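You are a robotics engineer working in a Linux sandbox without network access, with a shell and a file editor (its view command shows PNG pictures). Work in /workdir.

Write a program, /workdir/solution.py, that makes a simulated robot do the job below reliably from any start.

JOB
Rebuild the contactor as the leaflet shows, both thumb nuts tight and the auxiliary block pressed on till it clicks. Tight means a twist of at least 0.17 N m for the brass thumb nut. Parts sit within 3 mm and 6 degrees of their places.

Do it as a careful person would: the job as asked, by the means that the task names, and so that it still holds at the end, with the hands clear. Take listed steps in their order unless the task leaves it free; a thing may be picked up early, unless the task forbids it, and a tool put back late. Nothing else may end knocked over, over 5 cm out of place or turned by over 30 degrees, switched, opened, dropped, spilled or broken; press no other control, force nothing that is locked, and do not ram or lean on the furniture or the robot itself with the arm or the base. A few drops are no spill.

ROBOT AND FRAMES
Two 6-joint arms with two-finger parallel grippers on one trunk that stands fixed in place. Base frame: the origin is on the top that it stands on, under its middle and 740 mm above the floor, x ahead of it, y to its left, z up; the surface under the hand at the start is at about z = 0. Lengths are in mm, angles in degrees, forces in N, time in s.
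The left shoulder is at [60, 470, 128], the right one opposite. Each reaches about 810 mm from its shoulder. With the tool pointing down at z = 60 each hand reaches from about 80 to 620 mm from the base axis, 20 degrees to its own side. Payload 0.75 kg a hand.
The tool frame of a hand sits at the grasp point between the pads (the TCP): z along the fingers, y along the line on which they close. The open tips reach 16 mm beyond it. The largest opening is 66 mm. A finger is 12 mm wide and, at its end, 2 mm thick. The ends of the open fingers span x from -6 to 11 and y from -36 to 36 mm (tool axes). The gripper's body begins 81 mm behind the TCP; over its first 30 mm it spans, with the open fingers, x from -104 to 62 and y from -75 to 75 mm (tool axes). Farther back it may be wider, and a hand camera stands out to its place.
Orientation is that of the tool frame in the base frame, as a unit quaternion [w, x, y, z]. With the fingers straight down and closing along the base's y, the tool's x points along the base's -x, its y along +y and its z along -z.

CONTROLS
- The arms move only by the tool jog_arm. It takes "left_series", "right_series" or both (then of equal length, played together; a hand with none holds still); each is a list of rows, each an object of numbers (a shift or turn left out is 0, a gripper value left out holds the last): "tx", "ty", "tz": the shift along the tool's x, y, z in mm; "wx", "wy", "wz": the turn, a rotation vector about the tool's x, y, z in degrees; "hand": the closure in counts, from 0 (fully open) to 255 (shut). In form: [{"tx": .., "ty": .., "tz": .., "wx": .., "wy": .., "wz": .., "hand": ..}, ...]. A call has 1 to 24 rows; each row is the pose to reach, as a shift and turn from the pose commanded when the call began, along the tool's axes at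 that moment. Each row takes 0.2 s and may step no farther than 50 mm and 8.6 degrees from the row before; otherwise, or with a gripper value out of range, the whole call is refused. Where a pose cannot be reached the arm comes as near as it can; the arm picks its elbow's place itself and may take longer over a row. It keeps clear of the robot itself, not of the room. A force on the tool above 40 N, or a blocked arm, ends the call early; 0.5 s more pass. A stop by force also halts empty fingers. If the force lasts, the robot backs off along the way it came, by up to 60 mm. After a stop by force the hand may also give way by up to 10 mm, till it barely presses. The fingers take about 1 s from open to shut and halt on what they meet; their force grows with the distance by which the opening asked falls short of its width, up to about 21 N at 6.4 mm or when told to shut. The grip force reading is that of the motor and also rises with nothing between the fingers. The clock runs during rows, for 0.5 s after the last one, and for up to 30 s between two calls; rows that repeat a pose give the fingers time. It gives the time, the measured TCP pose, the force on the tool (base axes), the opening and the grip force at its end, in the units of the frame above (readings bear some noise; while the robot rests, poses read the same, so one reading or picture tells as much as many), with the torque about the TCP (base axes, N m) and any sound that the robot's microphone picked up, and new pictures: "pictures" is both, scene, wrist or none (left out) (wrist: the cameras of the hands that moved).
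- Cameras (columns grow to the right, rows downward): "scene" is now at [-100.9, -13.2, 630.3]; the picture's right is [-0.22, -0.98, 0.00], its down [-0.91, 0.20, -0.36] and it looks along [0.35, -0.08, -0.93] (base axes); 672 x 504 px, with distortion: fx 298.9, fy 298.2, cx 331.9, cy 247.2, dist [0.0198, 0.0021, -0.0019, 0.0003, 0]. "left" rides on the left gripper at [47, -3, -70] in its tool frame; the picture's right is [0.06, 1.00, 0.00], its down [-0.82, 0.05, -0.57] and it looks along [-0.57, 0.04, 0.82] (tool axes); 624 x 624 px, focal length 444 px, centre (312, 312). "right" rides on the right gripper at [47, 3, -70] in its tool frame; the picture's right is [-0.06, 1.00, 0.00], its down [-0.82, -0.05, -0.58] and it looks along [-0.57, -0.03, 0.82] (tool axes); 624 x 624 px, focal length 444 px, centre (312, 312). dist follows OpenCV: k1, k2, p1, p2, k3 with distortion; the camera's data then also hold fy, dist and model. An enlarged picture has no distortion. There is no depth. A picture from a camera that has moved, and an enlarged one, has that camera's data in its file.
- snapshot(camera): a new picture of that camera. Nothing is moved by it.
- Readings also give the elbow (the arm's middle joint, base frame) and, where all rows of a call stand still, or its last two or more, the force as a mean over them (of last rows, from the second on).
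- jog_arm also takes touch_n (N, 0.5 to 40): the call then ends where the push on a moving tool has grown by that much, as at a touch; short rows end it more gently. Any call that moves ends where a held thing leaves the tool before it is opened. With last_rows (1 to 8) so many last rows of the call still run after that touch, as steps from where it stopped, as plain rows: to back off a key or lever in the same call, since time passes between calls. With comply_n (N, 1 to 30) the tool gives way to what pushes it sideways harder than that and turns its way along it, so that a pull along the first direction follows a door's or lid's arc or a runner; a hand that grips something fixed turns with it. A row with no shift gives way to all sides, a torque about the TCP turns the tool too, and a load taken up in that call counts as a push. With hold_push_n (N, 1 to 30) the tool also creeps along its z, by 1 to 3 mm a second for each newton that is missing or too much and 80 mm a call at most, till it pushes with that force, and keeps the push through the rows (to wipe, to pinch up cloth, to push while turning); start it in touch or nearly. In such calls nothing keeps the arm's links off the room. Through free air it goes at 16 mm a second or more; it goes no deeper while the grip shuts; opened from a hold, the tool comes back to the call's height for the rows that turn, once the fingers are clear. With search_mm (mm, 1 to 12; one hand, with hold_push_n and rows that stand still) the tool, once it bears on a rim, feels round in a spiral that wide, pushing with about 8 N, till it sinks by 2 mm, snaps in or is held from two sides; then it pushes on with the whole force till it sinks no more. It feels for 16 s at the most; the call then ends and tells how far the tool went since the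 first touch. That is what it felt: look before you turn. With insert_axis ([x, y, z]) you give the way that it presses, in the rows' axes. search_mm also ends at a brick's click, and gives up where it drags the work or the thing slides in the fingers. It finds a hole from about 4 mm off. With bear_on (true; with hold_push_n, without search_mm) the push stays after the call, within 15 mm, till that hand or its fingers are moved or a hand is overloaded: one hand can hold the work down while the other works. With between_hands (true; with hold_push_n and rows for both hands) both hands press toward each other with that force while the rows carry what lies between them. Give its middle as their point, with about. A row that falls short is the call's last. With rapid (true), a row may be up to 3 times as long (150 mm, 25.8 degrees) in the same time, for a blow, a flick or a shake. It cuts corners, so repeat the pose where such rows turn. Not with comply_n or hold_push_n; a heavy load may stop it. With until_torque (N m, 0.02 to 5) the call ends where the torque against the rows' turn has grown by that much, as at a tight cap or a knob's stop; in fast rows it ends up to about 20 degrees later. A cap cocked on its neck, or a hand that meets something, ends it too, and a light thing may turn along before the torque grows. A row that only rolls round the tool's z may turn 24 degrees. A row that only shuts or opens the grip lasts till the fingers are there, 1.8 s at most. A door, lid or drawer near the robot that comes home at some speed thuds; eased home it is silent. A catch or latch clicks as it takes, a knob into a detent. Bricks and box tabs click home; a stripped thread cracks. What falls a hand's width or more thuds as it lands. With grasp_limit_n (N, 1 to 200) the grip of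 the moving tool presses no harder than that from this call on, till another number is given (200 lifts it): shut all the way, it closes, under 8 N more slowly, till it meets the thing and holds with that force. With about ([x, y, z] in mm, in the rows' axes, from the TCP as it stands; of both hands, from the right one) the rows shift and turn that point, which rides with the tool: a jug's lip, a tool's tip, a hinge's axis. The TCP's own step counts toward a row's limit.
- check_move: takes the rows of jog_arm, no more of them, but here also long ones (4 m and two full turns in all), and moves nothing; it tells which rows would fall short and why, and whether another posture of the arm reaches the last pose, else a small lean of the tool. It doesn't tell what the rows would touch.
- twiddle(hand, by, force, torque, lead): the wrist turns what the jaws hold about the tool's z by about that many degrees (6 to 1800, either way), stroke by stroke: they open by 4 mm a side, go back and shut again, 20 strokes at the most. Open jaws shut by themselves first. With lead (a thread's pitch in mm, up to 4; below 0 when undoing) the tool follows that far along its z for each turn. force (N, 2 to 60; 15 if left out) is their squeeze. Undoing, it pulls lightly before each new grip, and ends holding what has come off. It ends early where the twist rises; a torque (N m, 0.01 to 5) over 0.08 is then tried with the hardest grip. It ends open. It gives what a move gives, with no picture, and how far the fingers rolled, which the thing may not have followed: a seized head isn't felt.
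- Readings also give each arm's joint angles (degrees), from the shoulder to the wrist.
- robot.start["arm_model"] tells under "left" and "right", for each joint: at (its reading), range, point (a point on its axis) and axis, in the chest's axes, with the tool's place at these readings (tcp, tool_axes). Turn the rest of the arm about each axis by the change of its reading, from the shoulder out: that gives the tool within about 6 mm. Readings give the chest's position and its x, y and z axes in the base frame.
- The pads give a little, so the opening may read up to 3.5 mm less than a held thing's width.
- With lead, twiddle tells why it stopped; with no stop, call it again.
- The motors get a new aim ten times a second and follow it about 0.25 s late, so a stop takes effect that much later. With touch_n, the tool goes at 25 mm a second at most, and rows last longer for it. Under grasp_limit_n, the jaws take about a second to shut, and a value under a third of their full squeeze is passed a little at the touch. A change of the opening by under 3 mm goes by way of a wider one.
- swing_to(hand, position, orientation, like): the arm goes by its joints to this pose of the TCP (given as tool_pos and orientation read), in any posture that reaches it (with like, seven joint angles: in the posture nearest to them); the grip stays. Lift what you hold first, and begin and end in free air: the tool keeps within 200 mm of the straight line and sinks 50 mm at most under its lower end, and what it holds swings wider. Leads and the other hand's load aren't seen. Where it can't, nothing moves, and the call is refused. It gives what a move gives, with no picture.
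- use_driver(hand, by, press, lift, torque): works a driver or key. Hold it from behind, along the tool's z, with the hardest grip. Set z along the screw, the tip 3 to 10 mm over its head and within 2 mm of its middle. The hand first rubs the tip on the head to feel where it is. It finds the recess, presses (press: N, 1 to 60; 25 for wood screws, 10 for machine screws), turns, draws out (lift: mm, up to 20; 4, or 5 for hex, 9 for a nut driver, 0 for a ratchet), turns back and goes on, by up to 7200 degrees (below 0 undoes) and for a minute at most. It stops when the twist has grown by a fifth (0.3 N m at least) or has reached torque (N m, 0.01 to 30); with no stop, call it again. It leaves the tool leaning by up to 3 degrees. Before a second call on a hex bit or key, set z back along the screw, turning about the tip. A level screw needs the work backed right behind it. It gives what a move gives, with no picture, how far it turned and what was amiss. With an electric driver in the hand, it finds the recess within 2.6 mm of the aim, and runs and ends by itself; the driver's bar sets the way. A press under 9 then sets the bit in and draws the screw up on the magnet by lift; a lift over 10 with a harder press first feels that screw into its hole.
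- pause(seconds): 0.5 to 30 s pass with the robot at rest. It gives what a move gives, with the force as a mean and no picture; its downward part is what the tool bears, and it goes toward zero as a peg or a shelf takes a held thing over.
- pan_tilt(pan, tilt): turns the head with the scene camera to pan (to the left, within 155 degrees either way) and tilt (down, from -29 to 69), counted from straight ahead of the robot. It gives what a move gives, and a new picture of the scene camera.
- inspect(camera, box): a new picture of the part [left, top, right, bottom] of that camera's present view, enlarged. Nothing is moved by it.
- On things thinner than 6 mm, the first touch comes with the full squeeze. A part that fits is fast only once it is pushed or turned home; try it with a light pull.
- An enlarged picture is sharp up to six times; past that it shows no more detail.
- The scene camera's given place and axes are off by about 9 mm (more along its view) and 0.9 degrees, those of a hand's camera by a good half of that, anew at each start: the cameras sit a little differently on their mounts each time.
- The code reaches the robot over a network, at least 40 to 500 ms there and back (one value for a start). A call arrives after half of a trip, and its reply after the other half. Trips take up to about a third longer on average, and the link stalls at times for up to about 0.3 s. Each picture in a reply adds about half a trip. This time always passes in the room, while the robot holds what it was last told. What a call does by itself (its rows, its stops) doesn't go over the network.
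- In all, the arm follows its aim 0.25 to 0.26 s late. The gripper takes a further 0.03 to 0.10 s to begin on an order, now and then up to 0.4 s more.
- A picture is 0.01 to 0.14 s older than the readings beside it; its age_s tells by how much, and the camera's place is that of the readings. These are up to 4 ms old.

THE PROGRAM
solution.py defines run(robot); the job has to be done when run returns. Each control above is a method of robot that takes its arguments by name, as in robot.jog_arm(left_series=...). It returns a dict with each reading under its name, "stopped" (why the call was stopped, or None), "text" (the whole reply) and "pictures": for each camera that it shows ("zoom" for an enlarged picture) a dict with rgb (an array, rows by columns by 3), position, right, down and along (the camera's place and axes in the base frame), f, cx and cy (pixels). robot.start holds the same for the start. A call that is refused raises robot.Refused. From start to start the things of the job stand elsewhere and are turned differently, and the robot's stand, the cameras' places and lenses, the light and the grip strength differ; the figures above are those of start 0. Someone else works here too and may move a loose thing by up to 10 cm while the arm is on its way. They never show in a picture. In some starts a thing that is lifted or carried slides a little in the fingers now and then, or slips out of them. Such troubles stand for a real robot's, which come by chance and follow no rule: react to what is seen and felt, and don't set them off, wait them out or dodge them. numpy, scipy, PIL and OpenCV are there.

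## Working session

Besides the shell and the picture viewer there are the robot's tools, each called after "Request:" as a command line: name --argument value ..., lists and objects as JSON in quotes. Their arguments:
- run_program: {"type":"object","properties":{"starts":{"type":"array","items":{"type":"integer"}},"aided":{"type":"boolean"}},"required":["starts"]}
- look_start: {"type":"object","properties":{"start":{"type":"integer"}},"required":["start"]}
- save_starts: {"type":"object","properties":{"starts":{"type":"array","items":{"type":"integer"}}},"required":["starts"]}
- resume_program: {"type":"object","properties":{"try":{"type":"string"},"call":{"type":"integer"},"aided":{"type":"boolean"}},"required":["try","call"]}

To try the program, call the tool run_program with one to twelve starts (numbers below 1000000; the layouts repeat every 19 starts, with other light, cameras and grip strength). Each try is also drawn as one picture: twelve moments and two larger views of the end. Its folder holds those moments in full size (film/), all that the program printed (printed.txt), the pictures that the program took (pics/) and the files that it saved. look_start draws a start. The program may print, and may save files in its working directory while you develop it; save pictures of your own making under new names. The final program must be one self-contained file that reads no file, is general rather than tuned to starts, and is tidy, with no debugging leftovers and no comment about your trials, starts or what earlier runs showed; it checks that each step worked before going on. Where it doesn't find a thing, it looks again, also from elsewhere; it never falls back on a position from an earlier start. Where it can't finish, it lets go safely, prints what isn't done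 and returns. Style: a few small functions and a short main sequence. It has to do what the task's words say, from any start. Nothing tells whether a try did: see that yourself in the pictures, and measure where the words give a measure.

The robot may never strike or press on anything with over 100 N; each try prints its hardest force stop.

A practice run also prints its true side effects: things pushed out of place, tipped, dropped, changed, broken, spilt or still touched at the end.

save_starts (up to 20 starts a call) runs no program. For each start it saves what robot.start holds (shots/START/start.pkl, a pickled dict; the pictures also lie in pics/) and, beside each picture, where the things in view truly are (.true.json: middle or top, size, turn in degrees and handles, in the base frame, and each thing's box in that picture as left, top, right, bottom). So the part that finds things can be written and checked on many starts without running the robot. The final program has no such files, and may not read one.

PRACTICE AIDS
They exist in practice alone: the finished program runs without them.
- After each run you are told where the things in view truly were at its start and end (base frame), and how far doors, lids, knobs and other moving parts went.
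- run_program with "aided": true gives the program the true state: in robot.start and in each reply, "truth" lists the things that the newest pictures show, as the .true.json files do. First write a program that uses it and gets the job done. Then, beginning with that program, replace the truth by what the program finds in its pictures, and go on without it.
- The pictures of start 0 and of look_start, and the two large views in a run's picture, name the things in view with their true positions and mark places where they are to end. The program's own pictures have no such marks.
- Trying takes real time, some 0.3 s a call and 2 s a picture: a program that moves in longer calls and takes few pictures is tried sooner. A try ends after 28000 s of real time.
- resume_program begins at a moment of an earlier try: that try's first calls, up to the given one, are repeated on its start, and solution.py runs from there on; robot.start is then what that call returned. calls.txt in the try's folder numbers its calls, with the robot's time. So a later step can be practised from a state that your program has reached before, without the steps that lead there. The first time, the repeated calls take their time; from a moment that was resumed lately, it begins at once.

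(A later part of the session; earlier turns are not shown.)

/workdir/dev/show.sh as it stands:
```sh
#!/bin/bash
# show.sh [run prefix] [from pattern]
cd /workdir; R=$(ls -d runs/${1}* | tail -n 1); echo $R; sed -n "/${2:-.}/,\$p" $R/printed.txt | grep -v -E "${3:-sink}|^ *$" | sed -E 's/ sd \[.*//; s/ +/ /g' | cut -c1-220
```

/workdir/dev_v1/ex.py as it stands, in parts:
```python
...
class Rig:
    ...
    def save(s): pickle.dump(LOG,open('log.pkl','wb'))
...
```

```bash
cd /workdir; dev/show.sh 026_start1 "^ *399 =====" "chi" | head -26 | cut -c1-130; dev/show.sh 026_start2 "^ *767 load" "fit |chi" | cut -c1-150 | awk 'NR<16 || (NR>58)' | head -70
```

```text
runs/026_start1
 399 ===== bridge 101
 399 lean [0. 0. 0. 0. 0. 0.]
 401 fit bridge 0.86 [-1.48 -1.42 1.67 -0.03 -0.03 -0.16]
 407 fit bridge 0.83 [ 0.16 -0.36 0.4 -0.04 0.29 0.04]
 409 sink [ 0.9 -3.49 -13.72 0.65 0.37 -0.32] 0 [ 0.4 -0.2 1.8] False
 410 sink [ 0.81 -1.05 -10.83 0.02 0.22 -0.11] 0 [ 0. -0.5 2.6] False
 411 sink [ 0.07 -0.59 -8.83 -0. 0.22 0.03] 0 [-0.6 -0.1 1.7] False
 412 sink [ 0.46 -0.12 -6.44 0.23 -0.34 0.17] 0 [-0.5 -0.6 1.5] False
 413 sink [-0.29 -0.3 -5.54 0.23 -0.33 0.16] 0.71 [-1.2 -0.8 1.9] False
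 414 sink [ 0.72 0.76 -3.02 -0.05 0.22 -0.44] 0 [0.2 0.3 0.8] False
 415 sink [ 0.95 0.44 -1.52 -0.04 0.39 -0.45] 0 [1.7 1.2 3.8] False
 416 sink [ 0.9 0.47 -1.41 -0.19 0.59 -0.37] 1.39 [ 1.2 4.2 14.3] False
 417 sink [-0.4 1.14 -1.49 -0.25 0.09 0.27] 2.08 [ 0.5 5.6 22.7] False
 418 sink [-0.45 1.05 -1.49 -0.21 -0.17 0.27] 2.08 [ 1.1 4.7 19.8] False
 419 sink [-0.56 0.98 -1.49 -0.21 -0.16 0.02] 2.08 [ 2.2 4. 21.2] False
 420 sink [-0.51 0.86 -1.49 -0.14 -0.26 0.11] 2.08 [ 2.3 8.3 27.5] False
 420 grip [ 0.51 -0.86 1.49 0.14 0.26 -0.11]
 422 STOPPED jog_arm stopped in row 12 (left hand): the held thing left the tool; the commanded pose is now the measured one
 422 MISHAP the bridge left the fingers [ 63.61 309.42 20.51 -0.29 0.75 76.99]
 423 mishap TRUE base 142 -1 foot 0 tilt 0 yaw -71 | bridge -10 307 foot 10 tilt 0 yaw -86 | bridge 62 306 foot 10 tilt 0 yaw -103
 436 fit fingers 0.97 [ 7.42 -2.96 11.67 0. -0. 0. ]
 436 fit base 0.76 [-3.16 0.75 -4.94 -0.37 0.13 1.75]
 436 fit base 0.76 [14.11 0.89 -4.91 -0.38 0.13 1.75]
 436 fit base 0.21 [-9.18 18.22 -4.74 0.25 -0.07 85.71]
 436 fit base 0.13 [-0.22 16.96 -5.33 0.35 0.28 12.19]
runs/026_start2
 767 load 22.3 [ 0.34 -0.35 -2.22 -1.08 0.65 0.05]
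 768 sink [-4.87 0.01 -7.28 -0.52 0.09 0.4 ] 0 [0.3 1.4 1.3] False
 769 sink [-1.93 0.11 -1.98 0.12 0.48 -0.19] 0 [1.2 4.4 1.5] True
 770 sink [-0.15 0.31 -0.1 0.31 0.61 -0.21] 0 [1.6 5.6 1. ] True
 771 sink [-1.78 0.13 -4.31 0.1 0.31 -0.24] 0 [0.5 1.3 7.7] False
 772 sink [-1.93 0.09 -4.05 0.17 0.21 -0.24] 1.29 [1.4 2. 9.8] False
 773 sink [-2.19 -0.11 -3.56 -0.26 -0.13 0.08] 2.39 [1. 2.1 9.5] False
 774 sink [-2.13 -0.11 -3.36 -0.19 -0.22 0.07] 3.69 [ 1. 2.3 11. ] False
 775 sink [-2.07 -0.21 -3.06 -0.21 -0.38 0.08] 4.7 [ 1.4 2.2 10.5] False
 776 sink [-1.83 -0.36 -2.81 -0.21 -0.38 0.08] 4.7 [-0.1 1.3 11. ] False
 777 sink [-1.74 -0.48 -2.73 -0.21 -0.38 0.08] 4.9 [ 1.8 0.4 11.2] False
 778 sink [-1.62 -0.5 -2.66 -0.21 -0.38 0.08] 4.9 [ 0. 0. 10.] False
 779 load 22.3 [-0.79 -0.26 -2.12 -0.56 5.79 -0.2 ]
 779 seen [ 0.24 0.71 5.38 0.45 -4.8 -0.04]
 835 sink [ -0.73 -0.09 -10.37 -0.54 0.12 -0.37] 0 [ 2.1 -4.6 0.6] False
 836 sink [-0.04 -0.65 -8.37 -0.43 -0. -0.14] 0 [ 0.6 -4.8 1. ] False
 837 sink [ 0.62 0.49 -4.47 -0.43 0. -0.13] 0 [ 1.7 -5.1 0.1] False
 838 sink [ 0.41 0.09 -2.19 -0.09 -0.24 -0. ] 0 [ 1.2 -3.5 0.1] False
 839 sink [ 1.6 0.02 -0.98 0.03 0.1 0.34] 0 [ 0.5 -2.9 0.5] False
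 840 sink [ 1.8 0.12 -0.97 0.03 0.21 0.34] -0.01 [ 0.5 -1.2 -0.1] True
 841 sink [ 1.8 0.12 -1.07 0.03 0.21 0.34] 0.09 [-0.9 -1.2 -0.4] True
 842 sink [ 1.71 0.32 -1.17 -0.08 0.22 0.34] 0.19 [-0.2 -1.5 -0.5] True
 843 sink [ 1.42 0.44 -1.27 -0.08 0.22 0.23] 0.29 [ 0.3 -0.4 -1.1] True
 844 sink [-0.5 0.15 -1.2 0.14 -0.25 0.11] 0.22 [ 0.4 -1.2 0.3] True
 845 sink [-1.14 -0.72 -1.31 0.25 -0.36 0.11] 1.83 [ 0.1 -0.5 0. ] False
 846 sink [ 0.12 0.31 -1.19 0.03 -0.12 -0.34] 1.71 [-0.4 0.6 -1.2] True
 847 sink [ 0.02 0.32 -1.29 0.03 -0.12 -0.34] 3.31 [-0.9 1.1 0.7] False
 848 sink [-0.24 -0.66 -1.6 0.38 -0.02 -0.46] 5.12 [-0.1 0.6 0. ] False
 849 sink [-0.05 -0.77 -1.6 0.37 -0.02 -0.23] 6.62 [-1.1 1.1 1.2] False
 850 sink [-0.15 -0.77 -1.5 0.37 -0.02 -0.23] 6.9 [-1.3 1. 0.8] False
 851 sink [-0.15 -0.77 -1.4 0.37 -0.02 -0.23] 6.9 [-0.6 1.5 0.8] False
 852 sink [-0.25 -0.76 -1.4 0.37 -0.02 -0.23] 7.0 [-1.2 0.7 1.2] False
 853 nut [ 45.82 -0.27 107.72 -0. -0. -169.81] [-0.48 -1.13 -0.84 0.23 0.07 -0.45] [-0.32 0.55 0.38 0.28 -0.22 -0.1 ]
 855 rolled -134.79 -0.08 22.4 [-1. 2.2 3.6]
 857 TEXT left hand out of reach, approached as far as the arm can: row 6 (row 6: joint 6 at its end (1 is at the shoulder); short by 1.0 mm and 5.0 d
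 858 nut [ 45.54 -0.21 106.91 -0. -0. -169.81] [ -2.17 -0.23 0.13 0.3 1.13 -116.22] [ -0.38 0.39 0.35 0.54 0.1 514.09]
 860 TEXT left hand out of reach, approached as far as the arm can: row 1 (row 1: joint 6 at its end (1 is at the shoulder); short by 1.0 mm and 5.0 d
 860 rolled -0.1 -0.07 22.7 [0.6 1.5 0.9]
 863 nut [ 45.5 -0.23 107. -0. -0. -169.81] [ -0.92 0.31 0.37 0.01 0.84 -115.76] [ -0.38 0.39 0.35 0.54 0.1 649.22]
 865 TEXT left hand out of reach, approached as far as the arm can: row 1 (row 1: joint 6 at its end (1 is at the shoulder); short by 1.0 mm and 5.0 d
 865 rolled -0.0 -0.05 22.6 [0.4 0.4 2. ]
 868 nut [ 45.43 -0.3 107.04 -0. -0. -169.81] [ -0.07 -0.51 0.69 0.2 0.67 -115.12] [ -0.43 0.38 0.33 0.54 0.14 784.5 ]
 870 TEXT left hand out of reach, approached as far as the arm can: row 1 (row 1: joint 6 at its end (1 is at the shoulder); short by 1.0 mm and 6.0 d
 870 rolled -0.0 -0.05 22.6 [0.1 0.3 1.9]
 873 nut [ 45.4 -0.32 107.12 -0. -0. -169.81] [ 0.36 -0.86 1.1 0.42 0.52 -114.76] [ -0.43 0.39 0.29 0.54 0.16 919.56]
 875 TEXT left hand out of reach, approached as far as the arm can: row 1 (row 1: joint 6 at its end (1 is at the shoulder); short by 1.0 mm and 6.0 d
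 875 rolled -0.0 0.02 22.5 [2.4 0. 3.5]
 878 nut [ 45.52 -0.44 107.22 -0. -0. -169.81] [ 2.35 -1.85 1.48 0.69 0.27 -114.2 ] [ -0.44 0.41 0.24 0.54 0.19 1054.46]
 878 TROUBLE a move was refused (row 1 steps farther than a row can; nothing moved)
```

```bash
cd /workdir; ls runs/026_start4/pics | sort -n | tail -n 44 | grep png | tr '\n' ' '; python3 - <<'E'
from PIL import Image
import glob
fs=['runs/026_start4/pics/%d_zoom.png'%k for k in range(384,390)]
ims=[Image.open(f) for f in fs]; print(ims[0].size)
W=Image.new('RGB',(ims[0].width*3,ims[0].height*2))
for k,i in enumerate(ims): W.paste(i,(i.width*(k%3),i.height*(k//3)))
W.resize((1800,int(1800*W.height/W.width))).save('/tmp/m.png')
E
```

```text
417_scene.png 423_scene.png 424_zoom.png 425_zoom.png 426_zoom.png 427_zoom.png 428_zoom.png 429_zoom.png 430_scene.png 431_zoom.png 432_zoom.png 433_zoom.png 434_zoom.png 435_zoom.png 436_zoom.png 437_scene.png 438_zoom.png 439_zoom.png 440_zoom.png 441_zoom.png 442_zoom.png 443_zoom.png Traceback (most recent call last):
  File "<stdin>", line 4, in <module>
    fp = builtins.open(filename, "rb")
FileNotFoundError: [Errno 2] No such file or directory: 'runs/026_start4/pics/384_zoom.png'
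```

View /tmp/m.png

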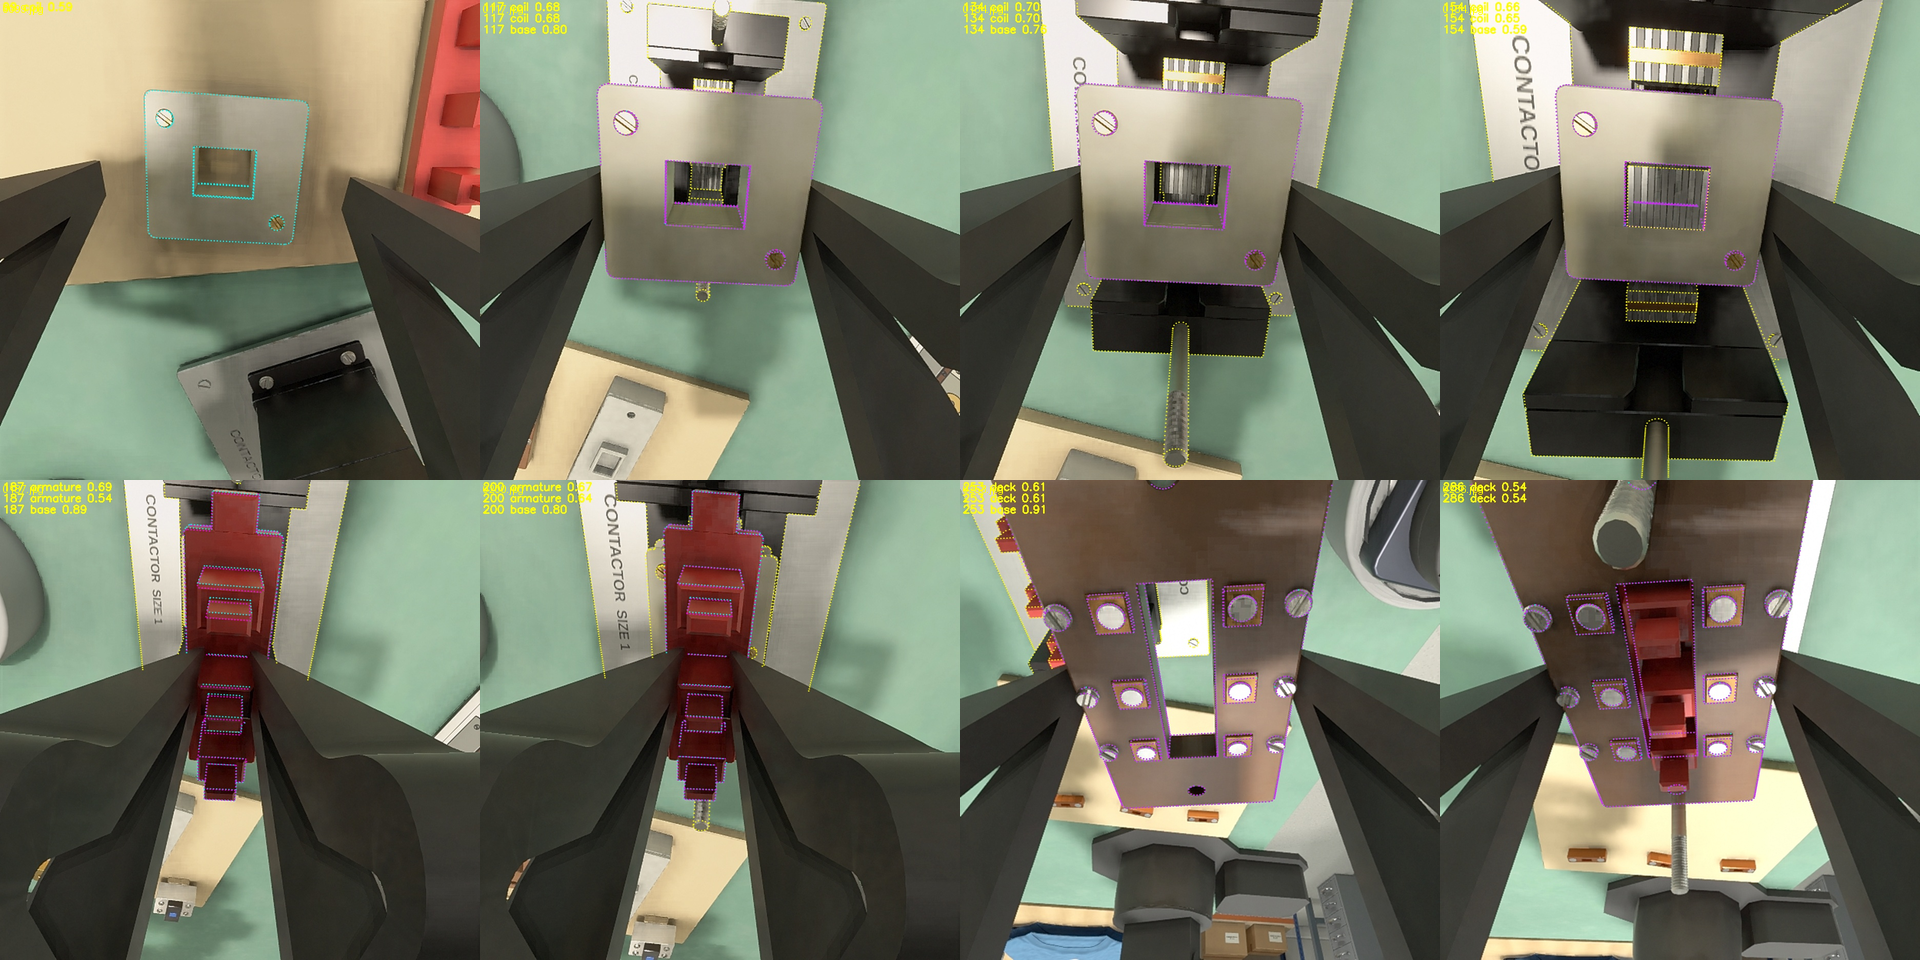

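```bash
cd /workdir; python3 - <<'E'
from PIL import Image
fs=['runs/026_start4/pics/%d_zoom.png'%k for k in (425,426,428,429)]
ims=[Image.open(f) for f in fs]; print(ims[0].size)
W=Image.new('RGB',(ims[0].width*2,ims[0].height*2))
for k,i in enumerate(ims): W.paste(i,(i.width*(k%2),i.height*(k//2)))
W.resize((1300,int(1300*W.height/W.width))).save('/tmp/m.png')
E
```

```text
(672, 506)
```

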